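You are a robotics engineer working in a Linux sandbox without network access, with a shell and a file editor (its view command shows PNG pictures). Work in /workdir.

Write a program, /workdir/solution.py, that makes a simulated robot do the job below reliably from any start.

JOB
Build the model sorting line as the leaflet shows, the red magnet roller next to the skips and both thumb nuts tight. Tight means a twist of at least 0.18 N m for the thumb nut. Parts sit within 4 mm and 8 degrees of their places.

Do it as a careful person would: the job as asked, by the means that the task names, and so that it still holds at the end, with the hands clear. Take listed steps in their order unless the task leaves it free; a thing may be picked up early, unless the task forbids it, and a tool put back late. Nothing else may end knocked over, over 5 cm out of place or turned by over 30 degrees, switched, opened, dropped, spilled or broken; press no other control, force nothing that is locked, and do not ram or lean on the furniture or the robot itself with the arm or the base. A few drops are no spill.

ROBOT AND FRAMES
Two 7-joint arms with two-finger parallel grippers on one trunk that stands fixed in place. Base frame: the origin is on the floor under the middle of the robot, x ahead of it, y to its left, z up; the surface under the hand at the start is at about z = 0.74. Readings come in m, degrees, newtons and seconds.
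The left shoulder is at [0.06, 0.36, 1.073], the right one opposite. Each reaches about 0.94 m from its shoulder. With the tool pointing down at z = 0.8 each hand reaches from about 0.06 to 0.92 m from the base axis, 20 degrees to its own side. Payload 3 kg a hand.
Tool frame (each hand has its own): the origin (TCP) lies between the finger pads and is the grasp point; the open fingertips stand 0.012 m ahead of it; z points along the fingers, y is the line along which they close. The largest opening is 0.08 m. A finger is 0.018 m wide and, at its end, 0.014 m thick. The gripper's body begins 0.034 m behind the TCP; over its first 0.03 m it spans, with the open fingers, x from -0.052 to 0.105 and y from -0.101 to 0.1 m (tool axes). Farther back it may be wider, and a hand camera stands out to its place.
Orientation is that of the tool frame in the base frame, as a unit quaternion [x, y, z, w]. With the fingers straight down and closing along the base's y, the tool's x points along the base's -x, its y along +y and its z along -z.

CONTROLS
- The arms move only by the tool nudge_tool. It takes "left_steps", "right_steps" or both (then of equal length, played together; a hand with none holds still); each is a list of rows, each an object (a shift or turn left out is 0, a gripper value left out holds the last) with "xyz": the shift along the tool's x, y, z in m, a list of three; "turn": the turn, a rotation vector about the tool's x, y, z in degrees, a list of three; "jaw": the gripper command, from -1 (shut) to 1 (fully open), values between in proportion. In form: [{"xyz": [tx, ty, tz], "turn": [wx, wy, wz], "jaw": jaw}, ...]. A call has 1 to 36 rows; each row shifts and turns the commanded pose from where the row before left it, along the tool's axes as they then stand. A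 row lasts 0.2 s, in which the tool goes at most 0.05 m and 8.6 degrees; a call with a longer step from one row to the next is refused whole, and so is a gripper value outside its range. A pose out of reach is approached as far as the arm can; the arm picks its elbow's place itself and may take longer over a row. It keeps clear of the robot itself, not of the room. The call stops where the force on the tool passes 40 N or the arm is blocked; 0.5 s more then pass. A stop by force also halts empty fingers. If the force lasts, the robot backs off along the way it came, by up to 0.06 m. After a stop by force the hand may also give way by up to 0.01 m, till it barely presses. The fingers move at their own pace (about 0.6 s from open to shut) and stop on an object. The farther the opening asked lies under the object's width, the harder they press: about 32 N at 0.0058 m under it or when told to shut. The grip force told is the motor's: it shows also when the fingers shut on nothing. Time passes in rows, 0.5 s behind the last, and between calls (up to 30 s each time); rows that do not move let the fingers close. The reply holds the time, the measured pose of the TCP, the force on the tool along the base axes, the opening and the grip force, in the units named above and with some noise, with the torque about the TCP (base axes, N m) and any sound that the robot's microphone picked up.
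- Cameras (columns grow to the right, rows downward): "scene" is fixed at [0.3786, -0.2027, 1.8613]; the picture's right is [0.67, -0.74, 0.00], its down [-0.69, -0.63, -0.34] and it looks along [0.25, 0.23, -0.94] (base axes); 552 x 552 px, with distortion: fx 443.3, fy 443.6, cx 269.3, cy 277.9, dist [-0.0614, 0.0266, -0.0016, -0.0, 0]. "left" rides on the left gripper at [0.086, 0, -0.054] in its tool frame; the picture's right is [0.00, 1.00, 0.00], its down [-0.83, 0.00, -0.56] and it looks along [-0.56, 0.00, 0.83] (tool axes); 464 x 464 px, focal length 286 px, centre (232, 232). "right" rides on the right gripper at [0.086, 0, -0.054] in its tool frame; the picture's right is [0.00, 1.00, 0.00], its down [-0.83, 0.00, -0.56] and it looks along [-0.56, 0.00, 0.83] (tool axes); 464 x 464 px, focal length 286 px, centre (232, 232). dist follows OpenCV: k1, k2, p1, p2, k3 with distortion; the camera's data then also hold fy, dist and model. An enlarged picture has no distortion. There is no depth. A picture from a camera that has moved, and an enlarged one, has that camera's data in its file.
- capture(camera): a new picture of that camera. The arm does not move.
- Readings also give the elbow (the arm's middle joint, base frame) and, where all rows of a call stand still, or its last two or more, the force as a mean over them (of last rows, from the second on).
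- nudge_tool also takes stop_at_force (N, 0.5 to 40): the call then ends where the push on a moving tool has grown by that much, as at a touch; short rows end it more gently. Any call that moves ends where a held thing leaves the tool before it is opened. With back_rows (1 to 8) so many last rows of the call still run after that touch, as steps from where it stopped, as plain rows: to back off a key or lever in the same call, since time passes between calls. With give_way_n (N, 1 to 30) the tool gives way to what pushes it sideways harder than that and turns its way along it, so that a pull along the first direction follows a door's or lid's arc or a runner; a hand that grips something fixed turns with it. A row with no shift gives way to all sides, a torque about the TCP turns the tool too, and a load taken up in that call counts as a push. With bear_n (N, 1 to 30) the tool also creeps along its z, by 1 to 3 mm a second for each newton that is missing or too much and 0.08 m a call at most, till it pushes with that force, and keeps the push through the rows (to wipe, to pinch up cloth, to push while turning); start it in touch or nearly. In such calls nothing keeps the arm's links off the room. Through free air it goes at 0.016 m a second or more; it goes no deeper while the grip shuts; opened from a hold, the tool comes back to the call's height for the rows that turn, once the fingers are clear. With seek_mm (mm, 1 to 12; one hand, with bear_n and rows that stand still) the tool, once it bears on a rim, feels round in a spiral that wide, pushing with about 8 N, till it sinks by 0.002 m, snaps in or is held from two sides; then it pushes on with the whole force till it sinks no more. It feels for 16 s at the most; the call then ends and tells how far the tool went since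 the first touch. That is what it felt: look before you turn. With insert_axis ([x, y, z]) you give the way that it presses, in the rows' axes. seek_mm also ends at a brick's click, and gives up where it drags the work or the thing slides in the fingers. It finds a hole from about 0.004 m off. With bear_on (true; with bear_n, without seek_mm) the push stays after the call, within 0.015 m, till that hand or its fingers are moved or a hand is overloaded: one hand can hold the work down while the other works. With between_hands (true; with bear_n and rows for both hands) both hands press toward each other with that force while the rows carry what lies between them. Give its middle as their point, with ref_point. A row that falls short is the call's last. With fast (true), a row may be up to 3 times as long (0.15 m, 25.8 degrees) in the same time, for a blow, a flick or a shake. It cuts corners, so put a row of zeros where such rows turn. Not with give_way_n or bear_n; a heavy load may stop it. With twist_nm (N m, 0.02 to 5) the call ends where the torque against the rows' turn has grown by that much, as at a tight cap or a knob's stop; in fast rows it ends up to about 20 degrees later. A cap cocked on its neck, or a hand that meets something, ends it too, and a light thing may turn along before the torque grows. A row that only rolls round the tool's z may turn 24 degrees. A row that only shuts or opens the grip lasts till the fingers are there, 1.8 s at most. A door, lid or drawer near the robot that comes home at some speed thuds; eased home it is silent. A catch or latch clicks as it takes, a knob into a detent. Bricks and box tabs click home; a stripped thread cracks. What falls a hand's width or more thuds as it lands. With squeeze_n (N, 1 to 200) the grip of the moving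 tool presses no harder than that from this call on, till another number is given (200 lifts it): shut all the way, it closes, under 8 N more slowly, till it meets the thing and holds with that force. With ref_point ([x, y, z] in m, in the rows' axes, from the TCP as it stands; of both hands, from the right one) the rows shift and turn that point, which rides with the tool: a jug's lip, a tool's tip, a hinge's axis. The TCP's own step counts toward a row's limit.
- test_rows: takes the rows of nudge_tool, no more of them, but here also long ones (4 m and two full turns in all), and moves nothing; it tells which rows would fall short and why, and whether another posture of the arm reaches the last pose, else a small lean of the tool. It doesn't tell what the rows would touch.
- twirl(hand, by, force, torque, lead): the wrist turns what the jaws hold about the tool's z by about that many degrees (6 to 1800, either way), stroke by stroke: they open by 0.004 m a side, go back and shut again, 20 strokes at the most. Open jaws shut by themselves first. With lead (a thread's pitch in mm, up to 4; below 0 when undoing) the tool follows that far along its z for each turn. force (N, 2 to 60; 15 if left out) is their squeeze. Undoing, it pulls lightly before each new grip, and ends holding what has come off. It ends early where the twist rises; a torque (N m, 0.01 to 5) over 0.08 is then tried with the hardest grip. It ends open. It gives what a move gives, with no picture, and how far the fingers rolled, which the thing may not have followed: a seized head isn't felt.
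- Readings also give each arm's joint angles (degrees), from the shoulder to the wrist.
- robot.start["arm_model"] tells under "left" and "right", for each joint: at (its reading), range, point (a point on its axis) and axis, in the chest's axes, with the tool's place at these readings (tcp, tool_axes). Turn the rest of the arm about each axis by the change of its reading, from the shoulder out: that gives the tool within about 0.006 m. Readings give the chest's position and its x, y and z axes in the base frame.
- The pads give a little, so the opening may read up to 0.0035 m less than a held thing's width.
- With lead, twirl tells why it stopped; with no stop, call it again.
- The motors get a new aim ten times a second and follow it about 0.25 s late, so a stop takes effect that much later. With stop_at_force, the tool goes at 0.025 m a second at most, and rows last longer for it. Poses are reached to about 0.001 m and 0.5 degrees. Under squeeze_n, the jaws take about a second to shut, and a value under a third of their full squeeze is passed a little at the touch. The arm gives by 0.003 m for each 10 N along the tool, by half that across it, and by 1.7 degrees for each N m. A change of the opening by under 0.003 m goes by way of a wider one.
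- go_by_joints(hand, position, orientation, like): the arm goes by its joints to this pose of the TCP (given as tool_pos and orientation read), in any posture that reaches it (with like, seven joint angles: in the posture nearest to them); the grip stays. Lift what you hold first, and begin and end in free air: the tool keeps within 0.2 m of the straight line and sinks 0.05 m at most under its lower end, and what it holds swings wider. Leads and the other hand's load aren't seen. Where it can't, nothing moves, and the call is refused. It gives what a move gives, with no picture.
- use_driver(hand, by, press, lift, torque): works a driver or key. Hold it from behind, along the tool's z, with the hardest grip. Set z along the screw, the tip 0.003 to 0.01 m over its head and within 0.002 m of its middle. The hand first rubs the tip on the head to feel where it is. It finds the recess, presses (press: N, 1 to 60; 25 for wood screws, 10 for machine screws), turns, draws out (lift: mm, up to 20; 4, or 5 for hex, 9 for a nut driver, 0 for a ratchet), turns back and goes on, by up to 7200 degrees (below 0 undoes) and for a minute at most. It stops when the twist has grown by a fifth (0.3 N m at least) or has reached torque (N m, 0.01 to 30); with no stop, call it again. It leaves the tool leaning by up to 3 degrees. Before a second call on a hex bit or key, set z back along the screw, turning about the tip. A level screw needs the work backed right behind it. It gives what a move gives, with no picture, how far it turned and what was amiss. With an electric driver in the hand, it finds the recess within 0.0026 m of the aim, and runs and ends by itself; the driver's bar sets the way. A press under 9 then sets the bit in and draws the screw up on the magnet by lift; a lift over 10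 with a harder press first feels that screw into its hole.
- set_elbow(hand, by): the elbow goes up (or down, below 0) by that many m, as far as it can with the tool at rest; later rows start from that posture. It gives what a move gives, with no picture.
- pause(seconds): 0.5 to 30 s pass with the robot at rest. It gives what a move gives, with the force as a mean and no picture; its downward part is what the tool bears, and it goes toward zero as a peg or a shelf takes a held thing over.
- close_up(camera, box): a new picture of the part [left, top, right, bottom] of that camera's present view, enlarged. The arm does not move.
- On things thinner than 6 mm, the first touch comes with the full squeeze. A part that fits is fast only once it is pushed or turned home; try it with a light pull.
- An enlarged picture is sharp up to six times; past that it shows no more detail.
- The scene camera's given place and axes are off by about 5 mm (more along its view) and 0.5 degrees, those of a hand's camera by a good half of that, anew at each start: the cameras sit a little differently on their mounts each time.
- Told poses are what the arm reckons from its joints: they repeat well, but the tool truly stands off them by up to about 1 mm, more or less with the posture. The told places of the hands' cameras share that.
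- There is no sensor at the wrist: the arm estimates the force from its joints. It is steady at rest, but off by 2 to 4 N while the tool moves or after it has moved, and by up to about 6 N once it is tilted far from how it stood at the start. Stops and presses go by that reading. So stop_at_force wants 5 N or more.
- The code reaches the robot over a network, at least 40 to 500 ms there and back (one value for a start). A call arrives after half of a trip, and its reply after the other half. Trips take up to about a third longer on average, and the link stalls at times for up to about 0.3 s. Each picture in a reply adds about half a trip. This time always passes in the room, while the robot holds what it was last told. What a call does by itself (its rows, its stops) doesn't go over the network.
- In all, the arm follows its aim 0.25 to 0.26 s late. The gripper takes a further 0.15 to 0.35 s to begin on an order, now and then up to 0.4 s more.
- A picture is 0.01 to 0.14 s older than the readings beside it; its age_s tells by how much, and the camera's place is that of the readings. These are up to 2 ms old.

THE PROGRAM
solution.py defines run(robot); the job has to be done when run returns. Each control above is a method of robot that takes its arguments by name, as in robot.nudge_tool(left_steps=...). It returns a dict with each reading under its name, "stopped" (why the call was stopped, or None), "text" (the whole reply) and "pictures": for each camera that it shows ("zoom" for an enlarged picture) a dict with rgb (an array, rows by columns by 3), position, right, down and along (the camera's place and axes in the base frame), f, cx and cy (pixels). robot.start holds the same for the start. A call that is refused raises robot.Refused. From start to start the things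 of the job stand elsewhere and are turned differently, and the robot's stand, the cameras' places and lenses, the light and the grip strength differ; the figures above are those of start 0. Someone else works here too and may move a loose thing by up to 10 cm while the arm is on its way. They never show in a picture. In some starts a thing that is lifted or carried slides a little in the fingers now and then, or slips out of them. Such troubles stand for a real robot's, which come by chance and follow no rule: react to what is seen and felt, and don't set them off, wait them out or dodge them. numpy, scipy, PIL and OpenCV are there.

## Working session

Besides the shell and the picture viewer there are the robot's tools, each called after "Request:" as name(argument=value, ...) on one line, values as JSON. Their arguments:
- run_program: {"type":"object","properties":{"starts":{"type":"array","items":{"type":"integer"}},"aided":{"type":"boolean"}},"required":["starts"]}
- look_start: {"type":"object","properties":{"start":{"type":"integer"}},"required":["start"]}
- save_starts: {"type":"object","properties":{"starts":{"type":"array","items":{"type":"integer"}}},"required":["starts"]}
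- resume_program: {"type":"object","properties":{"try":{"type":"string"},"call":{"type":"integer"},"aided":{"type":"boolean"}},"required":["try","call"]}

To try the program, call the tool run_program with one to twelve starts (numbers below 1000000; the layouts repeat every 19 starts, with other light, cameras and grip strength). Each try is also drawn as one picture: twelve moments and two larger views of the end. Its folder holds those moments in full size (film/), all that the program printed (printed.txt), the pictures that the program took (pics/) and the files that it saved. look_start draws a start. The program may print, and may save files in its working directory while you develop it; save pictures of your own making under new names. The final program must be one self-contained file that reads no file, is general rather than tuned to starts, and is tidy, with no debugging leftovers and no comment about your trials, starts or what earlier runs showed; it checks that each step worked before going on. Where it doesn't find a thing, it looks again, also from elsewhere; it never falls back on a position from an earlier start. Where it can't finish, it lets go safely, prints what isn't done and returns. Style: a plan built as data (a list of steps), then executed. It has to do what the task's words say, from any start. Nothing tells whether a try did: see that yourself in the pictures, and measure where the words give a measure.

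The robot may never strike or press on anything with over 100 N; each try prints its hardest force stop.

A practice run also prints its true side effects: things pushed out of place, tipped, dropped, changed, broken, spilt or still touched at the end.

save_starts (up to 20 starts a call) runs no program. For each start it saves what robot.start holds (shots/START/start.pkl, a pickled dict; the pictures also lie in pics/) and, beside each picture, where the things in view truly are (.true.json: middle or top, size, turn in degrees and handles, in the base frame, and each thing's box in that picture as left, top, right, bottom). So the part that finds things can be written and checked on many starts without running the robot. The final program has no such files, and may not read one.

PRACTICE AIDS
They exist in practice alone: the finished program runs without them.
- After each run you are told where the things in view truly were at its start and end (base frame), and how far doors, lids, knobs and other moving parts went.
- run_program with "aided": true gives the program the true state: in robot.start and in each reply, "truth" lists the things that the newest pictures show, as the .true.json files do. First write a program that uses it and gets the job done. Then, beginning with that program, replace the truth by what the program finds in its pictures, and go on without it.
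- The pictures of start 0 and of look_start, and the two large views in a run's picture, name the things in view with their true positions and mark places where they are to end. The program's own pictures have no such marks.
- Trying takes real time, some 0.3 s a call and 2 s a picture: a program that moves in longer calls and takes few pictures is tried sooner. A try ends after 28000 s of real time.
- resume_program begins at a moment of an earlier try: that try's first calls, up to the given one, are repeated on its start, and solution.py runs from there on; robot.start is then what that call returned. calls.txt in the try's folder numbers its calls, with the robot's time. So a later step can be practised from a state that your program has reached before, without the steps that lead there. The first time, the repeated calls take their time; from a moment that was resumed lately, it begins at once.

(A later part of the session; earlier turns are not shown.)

```bash
cd /workdir && cat src/30_vision.py
```

```text
# ---------------------------------------------------------------------------
# Vision
# ---------------------------------------------------------------------------

def tint(rgb):
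    """Colour without brightness."""
    return (rgb + 8) / (rgb.sum(axis=-1, keepdims=True) + 24)


def off_colour(rgb, paint):
    return np.linalg.norm(tint(rgb) - tint(np.array(COLOURS[paint], float)), axis=-1)


def painted(rgb, paint):
    """Which colours are clearly those of a paint."""
    value = rgb.max(axis=-1)
    chroma, warmth = value - rgb.min(axis=-1), (rgb[..., 0] + 8) / (rgb[..., 2] + 8)
    if paint == "black":
        return (value < 66) & (chroma < 10 + value * 0.25)
    if paint == "slate":
        return (value < 132) & (warmth < 1.15) & (warmth > 0.55)
    off = off_colour(rgb, paint)
    if paint == "white":
        return (value > 80) & (warmth > 1.1) & (warmth < 1.43) & (off < 0.06)
    rivals = np.min([off_colour(rgb, other) for other in COLOURS if other != paint], axis=0)
    return (off <= rivals) & (off < (0.06 if paint == "wood" else 0.2))


def paint_score(rgb, paint):
    """How well each colour could be a paint in light, shade or sheen, from 0 to 1."""
    value, off = rgb.max(axis=-1), off_colour(rgb, paint)
    if paint == "black":
        return ramp(value, 105, 75) * ramp(value - rgb.min(axis=-1), 45, 28)
    if paint == "slate":
        return ramp(value, 165, 130) * ramp(off, 0.17, 0.12) * ramp(rgb[..., 0] - rgb[..., 2], 22, 10)
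    if paint == "white":
        return ramp(value, 55, 90) * ramp(off, 0.085, 0.055)
    return ramp(off, 0.26, 0.14)


def edge_match(inside, outside, paint, face):
    """How well the colours on the two sides of an edge suit the border of a paint, or a rim in a face's paint."""
    brighter = np.log((outside.mean(axis=-1) + 12) / (inside.mean(axis=-1) + 12))
    if paint == "steel":
        return np.ones_like(brighter)
    if paint == "rim":
        return ramp(brighter, 0.05, 0.3) * paint_score(outside, face)
    if paint == "step":
        return ramp(brighter, -0.03, -0.15)
    match = paint_score(inside, paint)
    if paint == "black":
        return match * ramp(brighter, 0.1, 0.45)
    if paint == "slate":
        return match * ramp((outside - inside) @ (1, 0, -1), 10, 25)
    if paint == "white":
        return match
    off = off_colour(outside, paint)
    return match * ramp(off - off_colour(inside, paint), 0.02, 0.1) * ramp(off, 0.07, 0.17)


class View:
    """A picture from a hand camera, its colours balanced by a gain, and where the tool stood."""

    def __init__(self, picture, arm, gain):
        self.smooth = cv2.GaussianBlur(np.asarray(picture["rgb"], np.float32), (0, 0), 0.8) * np.float32(gain)
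        self.size = np.array(self.smooth.shape[1::-1])
        self.focal = float(picture["f"])
        self.middle = np.array([picture["cx"], picture["cy"]], float) - 0.5
        self.arm, self.tool = arm, arm.tool
        self.fingers = fingers(arm.tool, arm.opening)
        self.mask = functools.cache(lambda paint: painted(self.smooth, paint))

    @property
    def camera(self):
        return self.tool @ self.arm.mount

    def project(self, points):
        """Pixels and depths of base-frame points."""
        local = moved(inverse(self.camera), points)
        depth = np.maximum(local[..., 2], 1e-3)
        return local[..., :2] / depth[..., None] * self.focal + self.middle, depth

    def shows(self, pixels, margin=0):
        return np.all((pixels >= margin) & (pixels <= self.size - 1 - margin), axis=-1)

    def on_level(self, pixel, height):
        """Where the ray through a pixel meets a level plane."""
        ray, eye = self.camera[:3, :3] @ np.r_[(pixel - self.middle) / self.focal, 1], self.camera[:3, 3]
        return eye + ray * (height - eye[2]) / min(ray[2], -0.05)

    def draw(self, items, paint=None, grow=0):
        """The silhouette of placed shapes, or what shows of one of their paints."""
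        image = np.zeros(self.size[::-1], np.uint8)
        pieces = [(*self.project(moved(place, solid.corners)), solid.paint) for shape, place in items
                  for solid in shape.solids]
        for pixels, depth, own in sorted(pieces, key=lambda piece: -piece[1].mean()):
            if depth.max() > 0.01:
                outline = cv2.convexHull(np.round(np.clip(pixels, -4000, 4000) * 16).astype(np.int32))
                cv2.fillConvexPoly(image, outline, int(paint in (None, own)), shift=4)
        return cv2.dilate(image, np.ones((2 * grow + 1,) * 2, np.uint8)) > 0

    def cover(self, shape, place, others):
        """Of a shape's painted surface: the share that this view could show, and the share of that found painted."""
        paint, eye = shape.solids[0].paint, self.camera[:3, 3]
        points = np.vstack([solid.skin[::3] for solid in shape.solids if solid.paint == paint])
        points = moved(place, points[~shape.blocks(moved(inverse(place), eye),
                                                   points + unit(moved(inverse(place), eye) - points) * 0.5 * MM)])
        pixels = self.project(points)[0]
        visible = self.shows(pixels) & ~hidden(eye, points + unit(eye - points) * MM, [*others, *self.fingers])
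        inner = cv2.erode(np.uint8(self.draw([(shape, place)], paint)), np.ones((3, 3), np.uint8))
        columns, rows = np.round(pixels[visible]).astype(int).T
        colours = self.smooth[rows, columns][inner[rows, columns] > 0]
        return visible.mean(), paint_score(colours, paint).mean() if len(colours) else 0.0


def hidden(eye, points, items):
    """Which points lie behind one of the placed shapes."""
    result = np.zeros(len(points), bool)
    for shape, place in items:
        result |= shape.blocks(moved(inverse(place), eye), moved(inverse(place), points))
    return result


class Edges:
    """The edge samples of a shape that one view should show, and where it does show them."""

    def __init__(self, shape, place, view, others=()):
        self.view, self.face = view, shape.solids[0].paint
        eye = moved(inverse(place), view.camera[:3, 3])
        sight = unit(shape.points - eye)
        facing = [(normals * sight).sum(axis=1) for normals in (shape.first, shape.second)]
        rim = shape.paints == "rim"
        pixels, depth = view.project(moved(place, shape.points))
        chosen = np.where(rim, facing[0] < -0.2, facing[0] * facing[1] < 0) & view.shows(pixels, 3)
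        chosen = np.flatnonzero(chosen & (depth > 0.03))
        points, sight, rim, paints = shape.points[chosen], sight[chosen], rim[chosen], shape.paints[chosen]
        outward = np.cross(shape.tangents[chosen], sight)
        foreshortening = np.linalg.norm(outward, axis=1)
        hint = shape.second[chosen] + shape.first[chosen] * ~rim[:, None]
        outward = unit(outward) * np.sign((outward * hint).sum(axis=1))[:, None]
        margin = outward * (2.5 * depth[chosen] / view.focal)[:, None]
        keep = ~shape.blocks(eye, points + (outward * 0.05 - sight) * MM + shape.first[chosen] * rim[:, None] * 0.1 * MM)
        for paint in set(paints) - {"rim"}:
            keep &= ~((paints == paint) & shape.blocks(eye, points + margin + sight * 0.3, paint))
        for side in (margin, -margin):
            keep &= ~hidden(view.camera[:3, 3], moved(place, points + side - sight * MM), [*others, *view.fingers])
        self.points, self.outward, self.paints = points[keep], outward[keep], paints[keep]
        self.lengths = (shape.lengths[chosen] * foreshortening)[keep]
        self.outline = ~np.isin(self.paints, ("rim", "step"))

    def search(self, place, reach):
        """Looks across each sample, up to reach (m) to either side, for the matching change of colour."""
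        view = self.view
        pixels, depth = view.project(moved(place, self.points))
        self.normals = unit(view.project(moved(place, self.points + self.outward * 0.1 * MM))[0] - pixels)
        self.pixel_size = depth / view.focal
        limit = np.clip(reach / self.pixel_size, 2.5, 70)
        offsets = np.arange(-int(limit.max()) - 4, int(limit.max()) + 5)
        across = pixels[:, None] + self.normals[:, None] * offsets[:, None]
        sideways = self.normals[:, None, ::-1] * [1, -1]
        colours = sum(cv2.remap(view.smooth, (across + sideways * step).astype(np.float32), None, cv2.INTER_LINEAR,
                                borderMode=cv2.BORDER_REPLICATE) for step in (-1.5, 0, 1.5)) / 3
        slope = np.linalg.norm(np.gradient(colours, axis=1), axis=2)
        inside, outside = np.roll(colours, 3, axis=1), np.roll(colours, -3, axis=1)
        match = np.ones_like(slope)
        for paint in set(self.paints):
            rows = self.paints == paint
            match[rows] = edge_match(inside[rows], outside[rows], paint, self.face)
        peak = (slope >= np.roll(slope, 1, axis=1)) & (slope > np.roll(slope, -1, axis=1))
        strength = peak * match * ramp(slope, 1.5, 4) * slope / (slope + 8) * view.shows(across, 1)
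        nearness = np.maximum(0, 1 - 0.6 * (offsets / limit[:, None]) ** 2) * (abs(offsets) <= limit[:, None])
        best = np.clip((strength * nearness).argmax(axis=1), 1, len(offsets) - 2)
        rows = np.arange(len(best))
        before, top, after = (slope[rows, best + step] for step in (-1, 0, 1))
        fine = np.clip(0.5 * (before - after) / np.minimum(before - 2 * top + after, -1e-6), -0.5, 0.5)
        light, dark = outside[rows, best].sum(axis=1) + 1, inside[rows, best].sum(axis=1) + 1
        fine += 0.35 * (light - dark) / (light + dark)  # a bright side bleeds into a dark one
        self.found = pixels + self.normals * (offsets[best] + fine)[:, None]
        self.trust = ramp((strength * (nearness > 0))[rows, best], 0.05, 0.35)

    def misses(self, place):
        """How far (m) the found edges lie outside the shape's edges."""
        pixels = self.view.project(moved(place, self.points))[0]
        return ((self.found - pixels) * self.normals).sum(axis=1) * self.pixel_size


class Fit(NamedTuple):
    place: np.ndarray
    support: float  # the share of the expected edges that were found in place
    evidence: float  # the length (m) of those found, less that of the others


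def fit_shape(shape, place, views, firm, others=(), reaches=(4, 2, 1, 0.5), prior=None):
    """Moves a shape until its edges lie on the edges in the views.

    The result is drawn toward the prior (by default the starting place) as firmly as given;
    others are (shape, place) pairs that may hide parts of it.
    """
    prior = place if prior is None else prior
    sets = []
    for reach in np.array(reaches) * MM:
        sets = [edges for edges in (Edges(shape, place, view, others) for view in views) if len(edges.points)]
        for edges in sets:
            edges.search(place, reach)
        for tolerance in reach * np.array([0.8, 0.5, 0.3, 0.3]):
            stiffness, pull = firm.copy(), -firm @ to_twist(inverse(prior) @ place)
            for edges in sets:
                misses = edges.misses(place)
                noise = np.hypot(0.4 * edges.pixel_size, 0.1 * MM)
                weights = edges.trust * edges.lengths / (8 * MM) / noise ** 2
                weights /= (1 + (misses / np.maximum(tolerance, 2 * noise)) ** 2) ** 2
                slopes = np.c_[edges.outward, np.cross(edges.points, edges.outward)]
                swell = 0.5 * edges.pixel_size * edges.outline  # blur may widen or narrow a whole outline
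                shared = slopes.T @ (swell * weights) / (1 + swell ** 2 @ weights)
                stiffness += slopes.T @ (slopes * weights[:, None]) - np.outer(shared, slopes.T @ (swell * weights))
                pull += slopes.T @ (misses * weights) - shared * (swell @ (misses * weights))
            place = place @ from_twist(np.linalg.solve(stiffness, pull))
    expected = sum(edges.lengths.sum() for edges in sets)
    found = sum(edges.lengths[(edges.trust > 0.3) & (abs(edges.misses(place)) < edges.pixel_size + 0.25 * MM)].sum()
                for edges in sets)
    return Fit(place, found / max(expected, 30 * MM), 2 * found - expected)


def likely_places(kind, view, votes, pixel, level):
    """For each way of lying, the best matches of a part's silhouette to the votes for its paint round a pixel."""
    shape, matches = kind.shape, []
    spot = np.r_[view.on_level(pixel, level + 15 * MM)[:2], level]
    margin = int(np.clip(shape.radius * view.focal / view.project(spot)[1], 12, 100))
    votes = cv2.copyMakeBorder(np.float32(votes), *[margin] * 4, cv2.BORDER_CONSTANT, value=0.4)
    for rest, attitude in attitudes(kind):
        place = kind.resting(attitude, spot)
        silhouette = view.draw([(shape, place)], kind.paint)
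        if silhouette.sum() < 30:
            continue
        grown = cv2.dilate(np.uint8(silhouette), np.ones((7, 7), np.uint8))
        left, top, width, height = cv2.boundingRect(grown)
        inner, outer = (np.float32(image[top:top + height, left:left + width]) for image in (silhouette, grown))
        template = inner / inner.sum() - (outer - inner) / max(1, (outer - inner).sum())
        window = votes[top:top + height + 2 * margin, left:left + width + 2 * margin]
        _, score, _, corner = cv2.minMaxLoc(cv2.matchTemplate(window, template, cv2.TM_CCORR))
        middle = moved(place, shape.centre)
        found = view.on_level(view.project(middle)[0] + corner - margin, middle[2])
        matches.append((score + 0.1 * (rest == 0), rest, pose(found - middle) @ place))
    chosen, least = [], max([0.35] + [match[0] - 0.2 for match in matches])
    for score, rest, place in sorted(matches, key=lambda match: -match[0]):
        rivals = [other for way, other in chosen if way == rest]
        if score > least and len(rivals) < 2 and all(
                gap(kind.nearest_twin(other, place), other)[1] > 25 for other in rivals):
            chosen.append((rest, place))
    return [place for _, place in chosen]


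@functools.cache
def attitudes(kind):
    """The ways in which a part may lie (by the number of the rest), leaving out those that look alike."""
    step, found = (6 if kind.shape.radius > 65 * MM else 10), []
    twins = kind.twins[:, :3, :3]
    for (rest, up), yaw in itertools.product(enumerate(kind.rests), range(0, 360, step)):
        attitude = turn(Z, yaw) @ aligning(up, Z)
        alike = [np.einsum("ij,kij->k", other[:3, :3], attitude[:3, :3] @ twins).max() for _, other in found]
        if max(alike, default=0) < 1 + 2 * np.cos(np.radians(step * 0.8)):
            found.append((rest, attitude))
    return found
```

```bash
cd /workdir && cat src/40_arm.py
```

```text
# ---------------------------------------------------------------------------
# One arm, with its gripper and camera
# ---------------------------------------------------------------------------

ACROSS = 0.22  # how far (m) a hand may reach over to the other side

# How a part may have turned (degrees) and slid (mm along the tool's x and z) between the pads.
SLIDES = [(pitch, x, z) for pitch in (0, -7, 7, -16, 16, -28, 28) for x, z in ((0, 0), (0, 4), (-4, 1), (4, 1), (0, 9))]


class Setback(Exception):
    """Something did not go as planned; the step may be tried again."""


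class Held(NamedTuple):
    kind: Kind
    grasp: Grasp


def jaw(opening):
    return min(1.0, 2 * opening / WIDEST - 1)


def way_out(tool):
    """The poses by which the open hand leaves a part: back along its fingers, then up."""
    back = tool @ shift(z=-22)
    return [back, lifted(back, 48)]


class Arm:
    def __init__(self, robot, name):
        self.robot, self.name = robot, name
        self.side = 1 if name == "left" else -1
        self.mount, self.offset, self.gain = NOMINAL_MOUNT, np.zeros(3), np.ones(3)
        self.held, self.lost = None, None
        self.read(robot.start)
        model = robot.start["arm_model"][name]
        joints, tool_z = np.array(model["point"]), self.tool[:3, 2]
        self.shoulder = np.array(robot.start["chest position"]) + joints[0] @ np.array(robot.start["chest axes"])
        self.stretch = np.linalg.norm(joints[3] - joints[0]) + np.linalg.norm(joints[4] - joints[3])
        self.tool_length = (model["tcp"] - joints[4]) @ tool_z
        self.wrist_offset = np.linalg.norm(np.cross(model["tcp"] - joints[4], tool_z))
        self.roll_sign = np.sign(model["axis"][6] @ tool_z)
        self.roll_middle, self.roll_span = np.mean(model["range"][6]), np.ptp(model["range"][6]) / 2

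    def read(self, reply):
        def reading(name):
            return reply[f"{self.name}_{name}"]

        self.tool = pose(reading("tool_pos") + self.offset, Rotation.from_quat(reading("orientation")).as_matrix())
        self.opening, self.roll = reading("opening"), reading("joint angles")[6]
        self.force, self.torque = np.array(reading("wrist_force")), np.array(reading("torque"))

    def call(self, control, **arguments):
        try:
            reply = getattr(self.robot, control)(**arguments)
        except self.robot.Refused as refusal:
            raise Setback(f"{control} was refused: {refusal}") from refusal
        self.read(reply)
        return reply

    def load(self, tool=None):
        """The held part as a placed shape, with the tool at a pose or where it is."""
        tool = self.tool if tool is None else tool
        return [(self.held.kind.shape, tool @ inverse(self.held.grasp.tool))] if self.held else []

    def loss(self, how):
        """Notes where the held part was last, and returns the setback of having lost it."""
        (_, place), = self.load()
        self.held, self.lost = None, (self.held.kind, place)
        return Setback(f"the {self.lost[0].name} {how}")

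    # -- reach ----------------------------------------------------------------

    def posture(self, tool):
        """Reach to spare (m), the wrist's roll and the wrist's bearing from the shoulder (degrees) at a pose."""
        to_shoulder = self.shoulder - moved(tool, -Z * self.tool_length)
        x, y, z = to_shoulder @ tool[:3, :3]
        spare = self.stretch - np.hypot(np.hypot(x, y) - self.wrist_offset, z)
        roll = self.roll_middle + wrapped(-self.roll_sign * np.degrees(np.arctan2(y, x)) - self.roll_middle)
        return spare, roll, np.degrees(np.arctan2(-to_shoulder[1], -to_shoulder[0]))

    def strain(self, tool):
        """0 for an easy pose, more for an awkward one, infinite for one out of reach."""
        spare, roll, _ = self.posture(tool)
        to_stop = self.roll_span - abs(roll - self.roll_middle)
        if spare < 3 * MM or to_stop < 10 or tool[1, 3] * self.side < -ACROSS:
            return np.inf
        return 1.5 * ramp(spare, 18 * MM, 0) + ramp(to_stop, 35, 10) + abs(roll) / 900

    def sweep(self, start, goal):
        """Poses from start to goal along a straight line, turning the way that the wrist can."""
        swings = [aligning(-Z, tool[:3, 2]) for tool in (start, goal)]
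        levelled = [inverse(swing) @ tool @ DOWN for swing, tool in zip(swings, (start, goal))]
        yaws = [np.degrees(np.arctan2(tool[1, 0], tool[0, 0])) for tool in levelled]
        _, roll, bearing = np.subtract(self.posture(goal), (0, self.roll, self.posture(start)[2]))
        rough = bearing - self.roll_sign * roll
        yaw = rough + wrapped(yaws[1] - yaws[0] - rough)
        swings = [to_twist(swing) for swing in swings]
        offset = goal[:3, 3] - start[:3, 3]
        count = 1 + int(max(np.linalg.norm(offset) / 0.029, (abs(yaw) + angle_between(start[:3, 2], goal[:3, 2])) / 8.3))
        return [pose(start[:3, 3] + offset * part) @ from_twist(swings[0] + (swings[1] - swings[0]) * part)
                @ turn(Z, yaws[0] + yaw * part) @ DOWN for part in np.arange(1, count + 1) / count]

    # -- motion ---------------------------------------------------------------

    def nudge(self, rows, **limits):
        """Runs the rows, and says why they were stopped, if they were."""
        for first in range(0, len(rows), 36):
            reply = self.call("nudge_tool", **{f"{self.name}_steps": rows[first:first + 36]}, **limits)
            if self.held and self.opening < max(self.held.grasp.width - 6 * MM, self.held.grasp.width / 3):
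                raise self.loss("slipped out of the fingers")
            if reply["stopped"]:
                return reply["stopped"]
        return None

    def glide(self, poses, step=30, opening=None, **limits):
        """Goes through the poses in rows of at most step mm, and says why it was stopped, if it was."""
        rows, here = [], self.tool
        for goal in poses:
            distance, angle = gap(here, goal)
            count = 1 + int(max(distance / (step * MM), angle / min(8.4, step)))
            start, twist = here, to_twist(inverse(here) @ goal)
            for part in np.arange(1, count + 1) / count:
                there = start @ from_twist(twist * part)
                row, here = to_twist(inverse(here) @ there), there
                rows.append({"xyz": row[:3].tolist(), "turn": np.degrees(row[3:]).tolist()})
        if opening is not None:
            rows[0]["jaw"] = jaw(opening)
        return self.nudge([*rows, {}], **limits)

    def move(self, poses, within=2.0, step=30, opening=None):
        """Goes through free air, and corrects the last pose until it is met within so many mm."""
        for _ in range(3):
            stopped = self.glide(poses, step, opening)
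            if stopped:
                raise Setback(f"the {self.name} arm was stopped: {stopped}")
            poses, opening = poses[-1:], None
            distance, angle = gap(self.tool, poses[0])
            if distance < within * MM and angle < within:
                return
        if distance > max(within, 5) * MM or angle > 4:
            raise Setback(f"the {self.name} arm does not reach its pose")

    def set_jaws(self, opening):
        self.nudge([{"jaw": jaw(opening)}, {}])

    def grip(self, tool, opening, width):
        """Comes down to a pose from above it, and shuts the fingers on something so wide."""
        back, high = way_out(tool)
        self.move([high, back], within=3, opening=opening)
        self.move([tool @ shift(z=-17)], within=1.2)
        if self.glide([tool], step=4, stop_at_force=9):
            self.glide([back, high])
            raise Setback("the fingers met something on their way down")
        self.set_jaws(0)
        if not -4.5 * MM < self.opening - width < 2.5 * MM or self.opening < MM:
            self.let_go(opening)
            raise Setback("the fingers did not close on the part")

    def let_go(self, opening):
        """Opens the fingers and draws them clear."""
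        self.held = None
        self.set_jaws(opening)
        back, high = way_out(self.tool)
        self.glide([back], step=8)
        self.move([high], within=5)

    def press(self, force, **search):
        """Bears straight down with a force."""
        return self.nudge([{}] * 6, bear_n=force, insert_axis=(-self.tool[2, :3]).tolist(), **search)

    def screw(self, travel, pitch, torque, test):
        """Turns the gripped nut down by at most travel (mm), and says whether it then bears the test twist."""
        self.nudge([{"turn": [0, 0, 15]}] * 4 + [{}], bear_n=4, twist_nm=torque)
        angle = 360 * travel / pitch
        while angle > 30:
            reply = self.call("twirl", hand=self.name, by=min(angle, 1800), lead=pitch, torque=torque)
            angle -= max(reply["fingers rolled"], 90)
            if reply["stopped"]:
                break
        self.nudge([{"turn": [0, 0, -15]}] * 2 + [{}])
        self.set_jaws(0)
        return "torque" in (self.nudge([{"turn": [0, 0, 1]}] * 25, twist_nm=test) or "")

    # -- camera ---------------------------------------------------------------

    def look(self):
        """The whole view, balanced on the wood of the board where enough of it shows."""
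        picture = self.robot.capture(camera=self.name)["pictures"][self.name]
        view = View(picture, self, self.gain)
        wood = view.smooth[view.mask("wood")]
        if len(wood) > 3000:
            self.gain = self.gain * COLOURS["wood"] / np.median(wood, axis=0)
        return View(picture, self, self.gain)

    def close_up(self, view, points):
        """An enlarged picture of the part of the view round the points, exposed like the view."""
        pixels = np.clip(view.project(points)[0], 0, view.size)
        half = int(np.clip(np.ptp(pixels, axis=0).max() * 0.55 + 8, 39, view.size.min() / 2))
        if half > 0.36 * view.size.min():
            return view
        middle = (pixels.min(axis=0) + pixels.max(axis=0)) / 2
        left, top = (int(value) - half for value in np.clip(middle, half, view.size - half))
        box_px = [left, top, left + 2 * half, top + 2 * half]
        picture = self.robot.close_up(camera=self.name, box=box_px)["pictures"]["zoom"]
        exposure = view.smooth[top:top + 2 * half, left:left + 2 * half].mean() / (picture["rgb"] * self.gain).mean()
        return View(picture, self, self.gain * exposure)

    def calibrate(self, view, base):
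        """Finds how the camera sits, from the open pads and the level base; returns the base's fit."""
        halves = [BASE.corners[BASE.corners[:, 1] * side > 0] for side in SIDES]
        base_views = [view] + [self.close_up(view, moved(base, half)) for half in halves]
        pad_views = [self.close_up(view, moved(self.tool, pad.corners)) for pad in OPEN_PADS.solids]
        for pad_view in pad_views:
            pad_view.fingers = [(Shape([SHANK]), place) for _, place in pad_view.fingers]
        fit = fit_shape(BASE, base, base_views, firmness(10, 3), reaches=(6, 4, 2, 1, 0.5, 0.5))
        seen = inverse(view.camera) @ fit.place
        for reaches in ((8, 6, 4, 2, 1), (3, 2, 1, 0.5), (1, 0.5)):
            self.mount = inverse(self.tool) @ turned_about(view.camera, aligning((view.camera @ seen)[:3, 2], Z))
            pads = fit_shape(OPEN_PADS, self.tool, pad_views, firmness(4, (0.01, 0.01, 0.4)), reaches=reaches)
            self.mount = inverse(pads.place) @ view.camera
        return fit._replace(place=view.camera @ seen, support=min(fit.support, pads.support + 0.2))

    def measure_held(self, view, others):
        """Finds how the part now sits between the pads."""
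        kind, grasp = self.held
        (shape, place), = self.load()
        views = [self.close_up(view, moved(place, shape.corners))]
        firm = firmness((5, 0.5, 5), (1.5, 10, 1.5), grasp.tool)
        best = None
        for pitch, x, z in SLIDES:
            slid = self.tool @ shift(x, 0, z) @ turn(Y, pitch) @ inverse(grasp.tool)
            fit = fit_shape(shape, slid, views, firm, others, (4, 2.5, 1.5, 1, 0.5))
            if best is None or fit.evidence > best.evidence + 8 * MM:
                best = fit
            if best.support > 0.95 or (best.support > 0.75 and pitch):
                break
        if best.support < 0.5:
            raise Setback(f"the {kind.name} is not seen in the fingers")
        self.held = Held(kind, grasp._replace(tool=inverse(best.place) @ self.tool))


def viewpoint(point, distance, pitch, yaw):
    """The tool pose whose camera faces a point; at a pitch of 0 the fingers hang straight down."""
    attitude = turn(Z, yaw) @ turn(Y, pitch) @ DOWN
    return pose(point) @ attitude @ pose(-moved(NOMINAL_MOUNT, Z * distance))
```

```bash
cd /workdir && cat src/50_bench.py src/60_planner.py
```

```text
# ---------------------------------------------------------------------------
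# What stands on the table
# ---------------------------------------------------------------------------

KIT = {FRAME: 2, ROLLER: 4, MAGNET_ROLLER: 1, YELLOW_SKIP: 1, GREEN_SKIP: 1, CHUTE: 1, PILLAR: 2, BRIDGE: 1, NUT: 2}
WELL_SEEN = 0.6


class Thing:
    """A loose part. A doubted one was missing at the last look, but is still kept clear of."""

    def __init__(self, kind, place, doubted=False):
        self.kind, self.place, self.doubted = kind, place, doubted

    @property
    def middle(self):
        return moved(self.place, self.kind.shape.centre)


class Bench:
    """The base's pose, the parts built into it and the loose ones, as last seen."""

    def __init__(self):
        self.base, self.first_base, self.built, self.loose = None, None, [], []

    def ground(self):
        return [(TABLE, self.base), (BOARD, self.base)]

    def standing(self, without=None):
        """All that stands on the table or the board, as placed shapes."""
        items = [(shape, self.base) for shape in (BASE, HOLDERS, LEAFLET) if shape is not without]
        items += [(kind.shape, self.base @ seat) for kind, seat in self.built]
        return items + [(thing.kind.shape, thing.place) for thing in self.loose if thing is not without]

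    def in_sight(self, without=None):
        """Those of them that may hide a part from a camera."""
        doubted = [thing.place for thing in self.loose if thing.doubted]
        return [(shape, place) for shape, place in self.standing(without)
                if shape is not LEAFLET and not any(place is other for other in doubted)]

    def at_hand(self, kind):
        return [thing for thing in self.loose if thing.kind is kind and not thing.doubted]

    def lacking(self, kind):
        return KIT[kind] - len(self.at_hand(kind)) - sum(other is kind for other, _ in self.built)

    def adopt(self, kind, seat):
        """Counts a loose part that sits in the seat as built; says whether there was one."""
        for thing in self.at_hand(kind):
            distance, angle = kind.off_seat(thing.place, self.base @ seat)
            if distance < 3 * MM and angle < 6:
                self.loose.remove(thing)
                self.built.append((kind, seat))
                return True
        return False

    def find_base(self, view, level):
        """The base's pose if the view shows it, else None."""
        mask = view.mask("slate") & ~view.draw(view.fingers, grow=3)
        for pixel, area in blobs(view, mask, level):
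            places = likely_places(BASE_PLATE, view, mask, pixel, level) if area > 0.012 else []
            for place, offset in itertools.product(places, (0, -5, 5)):
                rough = fit_shape(BASE, shift(offset) @ place, [view], firmness(20, (1, 1, 10)), reaches=(16, 10, 6, 3, 2, 1))
                if rough.support > 0.8:
                    return rough.place
        return None

    def refit_base(self, views, others=()):
        """Measures the base again; it has a little play between its stops."""
        shape = base_shape(tuple(tuple(np.round(seat[:2, 3] / MM)) for _, seat in self.built if seat[2, 3] < 0))
        fit = fit_shape(shape, self.base, views, firmness((1, 1, 0.4), (0.1, 0.1, 0.4)),
                        [*self.in_sight(BASE), *others], (3, 2, 1, 0.5), self.first_base)
        if fit.support > WELL_SEEN:
            self.base = fit.place

    def scan(self, arm):
        """Checks the known parts against a new picture, and looks in it for those that are lacking."""
        view = arm.look()
        for thing in self.loose:
            share, fill = view.cover(thing.kind.shape, thing.place, self.in_sight(thing))
            thing.doubted |= share > 0.5 and fill < 0.55
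        self.search(view)
        return view

    def search(self, view):
        for paint in sorted(dict.fromkeys(kind.paint for kind in KIT), key=lambda paint: paint == "black"):
            tried = []
            while self.add_one(view, paint, tried):
                pass

    def add_one(self, view, paint, tried):
        """Tries to make out one more lacking part of a paint; says whether there may be more to try."""
        kinds = [kind for kind in KIT if kind.paint == paint and self.lacking(kind) > 0]
        if not kinds:
            return False
        level = moved(self.base, Z * BOARD_TOP * MM)[2]
        parts = [item for item in self.in_sight() if item[0] not in (BASE, HOLDERS)]
        known = view.draw(view.fingers, grow=3) | view.draw(parts, paint, grow=3)
        if paint in ("black", "white"):
            known |= view.draw([(LEAFLET, self.base), (LABEL, self.base)], grow=3)
        votes = np.where(known | (view.draw(parts) & ~view.mask(paint)), 0.4, view.mask(paint))
        for pixel, area in blobs(view, view.mask(paint) & ~known, level):
            x, y, _ = moved(inverse(self.base), view.on_level(pixel, level + 15 * MM))
            largest = 5 * max(kind.shape.radius for kind in kinds) ** 2
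            if (2e-4 < area < largest and -0.4 < x < 0.33 and abs(y) < 0.65
                    and all(np.linalg.norm(pixel - other) > 5 for other in tried)):
                tried.append(pixel)
                floor = moved(self.base, Z * floor_at(x / MM, y / MM) * MM)[2]
                self.make_out(view, [(kind, place) for kind in kinds
                                     for place in likely_places(kind, view, votes, pixel, floor)])
                return True
        return False

    def make_out(self, view, guesses):
        """Fits the guesses, first to the view and then to an enlargement, and keeps the best if it is good."""
        others, close = self.in_sight(), view
        for reaches, least in (((8, 5, 3, 2), 0.5), ((3, 2, 1, 0.5), WELL_SEEN)):
            fits = []
            for kind, place in guesses:
                upright = inverse(place) @ pose(moved(place, kind.shape.centre))
                fit = fit_shape(kind.shape, place, [close], firmness((15, 15, 3), (4, 4, 15), upright), others, reaches)
                share, fill = view.cover(kind.shape, fit.place, others)
                if fit.support > least and share > 0.45 and fill > 0.6 and self.could_lie(kind, fit.place):
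                    toppled = fit.place[2, 2] < 0.7 and kind.spindle is None
                    fits.append((fit.evidence - (kind.off_rest(fit.place) + 45 * toppled) * MM, kind, fit.place))
            if not fits:
                return
            guesses = [(kind, place) for _, kind, place in sorted(fits, key=lambda fit: -fit[0])]
            kind, place = guesses[0]
            if close is view and least < WELL_SEEN:
                close = view.arm.close_up(view, moved(place, kind.shape.corners))
        found = Thing(kind, self.grounded(kind, place))
        doubted = [thing for thing in self.loose if thing.kind is kind and thing.doubted]
        if len(doubted) >= self.lacking(kind):
            self.loose.remove(min(doubted, key=lambda thing: np.linalg.norm(thing.middle - found.middle)))
        self.loose.append(found)

    def could_lie(self, kind, place):
        """Whether a part could rest so: near something that bears it, and not sunk into anything."""
        fixed = Obstacles([(shape, self.base) for shape in (TABLE, BOARD, BASE, LEAFLET)])
        return (fixed.clearance([(kind.shape, lifted(place, 8))], MM) > 0
                and Obstacles(self.ground() + self.standing()).clearance([(kind.shape, place)], 9 * MM) < 8 * MM)

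    def grounded(self, kind, place):
        """A measured pose, raised if it lies partly under the table or the board."""
        corners = moved(inverse(self.base) @ place, kind.shape.corners) / MM
        floor = min(floor_at(x, y) for x, y, _ in corners)
        return lifted(kind.righted(place), max(0.0, min(floor, BOARD_TOP) - corners[:, 2].min()))

    def examine(self, arm, thing):
        """Measures a loose part again from close by."""
        view, shape = self.scan(arm), thing.kind.shape
        if thing in self.loose and not thing.doubted:
            close = arm.close_up(view, moved(thing.place, shape.corners))
            fit = fit_shape(shape, thing.place, [close], firmness(3, 3, pose(shape.centre)), self.in_sight(thing))
            if fit.support > WELL_SEEN:
                thing.place = self.grounded(thing.kind, fit.place)
                return
            thing.doubted = True
            self.search(view)
        raise Setback(f"the {thing.kind.name} is not where it was")

    def sight(self, view, kind, starts):
        """The best fit of a part from several starting poses, in an enlargement of the view."""
        close = view.arm.close_up(view, np.vstack([moved(start, kind.shape.corners) for start in starts]))
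        firm = firmness(2, 2, pose(kind.shape.centre))
        return max((fit_shape(kind.shape, start, [close], firm, self.in_sight()) for start in starts),
                   key=lambda fit: fit.evidence)


def floor_at(x, y):
    """The height of what a loose part would lie on, all in mm in the base's frame."""
    for solid in (BASE.solids[0], BOARD.solids[0]):
        low, high = solid.corners.min(axis=0) / MM, solid.corners.max(axis=0) / MM
        if low[0] < x < high[0] and low[1] < y < high[1]:
            return high[2]
    return TABLE_TOP


def blobs(view, mask, level):
    """The patches of a mask, largest first: a pixel in each and its area (m2) at the level."""
    mask = cv2.morphologyEx(np.uint8(mask), cv2.MORPH_OPEN, np.ones((3, 3), np.uint8))
    _, _, stats, pixels = cv2.connectedComponentsWithStats(mask)
    found = [(pixel, count * (view.project(view.on_level(pixel, level))[1] / view.focal) ** 2)
             for pixel, count in zip(pixels[1:], stats[1:, cv2.CC_STAT_AREA])]
    return sorted(found, key=lambda blob: -blob[1])


# ---------------------------------------------------------------------------
# Choosing grasps and ways
# ---------------------------------------------------------------------------

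class Stance(NamedTuple):
    """Where the tool takes or leaves a part, and how wide the fingers are to open there."""
    cost: float
    tool: np.ndarray
    opening: float
    place: np.ndarray


class Site:
    """A part's pose among its surroundings, where it is to be taken (with a lean, if need be) or left."""

    def __init__(self, bench, kind, place, thing=None):
        self.kind, self.place, self.thing, self.taking = kind, place, thing, thing is not None
        self.ground, self.others = Obstacles(bench.ground()), Obstacles(bench.standing(thing))
        self.part = Obstacles([(kind.shape, place)])
        self.foot = moved(place, kind.shape.corners)[:, 2].min()

    def stance(self, arm, grasp, limit=np.inf, swing=180):
        """The cheapest stance that is within reach, clear of everything and costs less than the limit, or None.

        Swing is how far (degrees) the hand may turn from how it now stands.
        """
        best, places = None, self.place @ self.kind.twins
        tools = places @ grasp.tool
        tilts = np.degrees(np.arccos(np.clip(-tools[:, 2, 2], -1, 1)))
        turning = np.degrees(np.arccos(np.clip(tools[:, :3, 0] @ arm.tool[:3, 0], -1, 1)))
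        costs = tilts / 45 + turning / 900
        for index in np.argsort(costs):
            if costs[index] >= limit:
                break
            if tilts[index] > 62 or turning[index] > swing or tools[index, 1, 3] * arm.side < -ACROSS:
                continue
            for lean in (0, 3, 6, 9, 13) if self.taking else (0,):
                tool = tools[index]
                if lean:
                    tool = turned_about(tool, turn(np.cross(tool[:3, 3] - arm.shoulder, Z), lean), np.r_[tool[:2, 3], self.foot])
                strain = arm.strain(tool)
                if costs[index] + lean / 8 + strain < limit:
                    tightness, opening = self.tightness(tool, grasp.width)
                    cost = costs[index] + lean / 8 + strain + tightness
                    if cost < limit:
                        limit, best = cost, Stance(cost, tool, opening, places[index])
                if strain < 0.3:
                    break
        return best

    def tightness(self, tool, width):
        """A cost for how little room the gripper has, and the opening that leaves the most."""
        back, high = way_out(tool)
        poses = [tool, tool @ shift(z=-10), back, lifted(back, 22), high]
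        hands = [(HAND, at) for at in poses]
        hand_room = 10 * MM
        for obstacles in (self.ground, self.part, self.others):
            hand_room = obstacles.clearance(hands, hand_room) if hand_room > 2.5 * MM else 0
        if hand_room <= 2.5 * MM or self.ground.clearance(fingers(tool, width), MM) < MM:
            return np.inf, None
        best, best_room = None, 0.4 * MM
        for extra in (20, 14, 10, 7, 5) if self.taking else (12, 8, 5, 3):
            opening = min(width + extra * MM, WIDEST)
            pair = [finger for at in poses for finger in fingers(at, opening)]
            room = self.part.clearance(pair, self.others.clearance(pair, 6 * MM))
            if room > best_room:
                best, best_room = opening, room
            if room > 5.5 * MM:
                break
        if best is None:
            return np.inf, None
        return ramp(hand_room, 10 * MM, 2.5 * MM) + 1.5 * ramp(best_room, 4 * MM, 0), best


def best_move(arms, sources, goal):
    """The arm, source and grasp by which a part gets from one of the sources to the goal most easily, or None."""
    limit, best = np.inf, None
    for grasp, arm in itertools.product(sorted(goal.kind.grasps, key=lambda grasp: grasp.cost), arms):
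        reached = [source for source in sources if source.place[1, 3] * arm.side > -ACROSS - source.kind.shape.radius]
        leave = reached and goal.stance(arm, grasp, limit - grasp.cost)
        for source in reached if leave else ():
            take = source.stance(arm, grasp, limit - grasp.cost - leave.cost)
            if take:
                limit, best = grasp.cost + take.cost + leave.cost - 0.05, (arm, source, grasp)
    return best


def free_way(bench, arm, goal, opening):
    """Poses that lead up, across and down to the goal, clear of all that is known to stand about."""
    def bulk(tool):
        return [(HAND, tool), *fingers(tool, opening), *arm.load(tool)]

    def lowest(tool):
        return min(moved(place, shape.corners)[:, 2].min() for shape, place in bulk(tool))

    def raised(tool, height):
        return pose(Z * max(0.0, height - lowest(tool))) @ tool

    obstacles = Obstacles(bench.standing() if bench.base is not None else [])
    hop = arm.sweep(arm.tool, goal)
    if len(hop) <= 2 and all(obstacles.clearance(bulk(tool), 3 * MM) > 2 * MM for tool in hop):
        return hop
    floor = min(lowest(arm.tool), lowest(goal)) if bench.base is None else moved(bench.base, Z * 92 * MM)[2]
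    for drawn_in, height in itertools.product((0, 0.1, 0.2), floor + np.array([0, 0.03, 0.05, 0.08])):
        start, end = raised(arm.tool, height), raised(goal, height)
        inward = pose(-X * drawn_in)
        across = [raised(tool, height) for tool in arm.sweep(inward @ start, inward @ end)]
        if drawn_in:
            parts = np.linspace(0.2, 1, 5)
            across = [*(pose(-X * drawn_in * part) @ start for part in parts), *across,
                      *(pose(-X * drawn_in * (1 - part)) @ end for part in parts)]
        room = min([15 * MM] + [0.8 * obstacles.clearance(bulk(tool), 20 * MM) for tool in (start, end)
                                if height > floor + 0.07])
        if all(obstacles.clearance(bulk(tool), room) >= room for tool in across):
            return [start, start, *across, goal]
    raise Setback("there is no free way")
```

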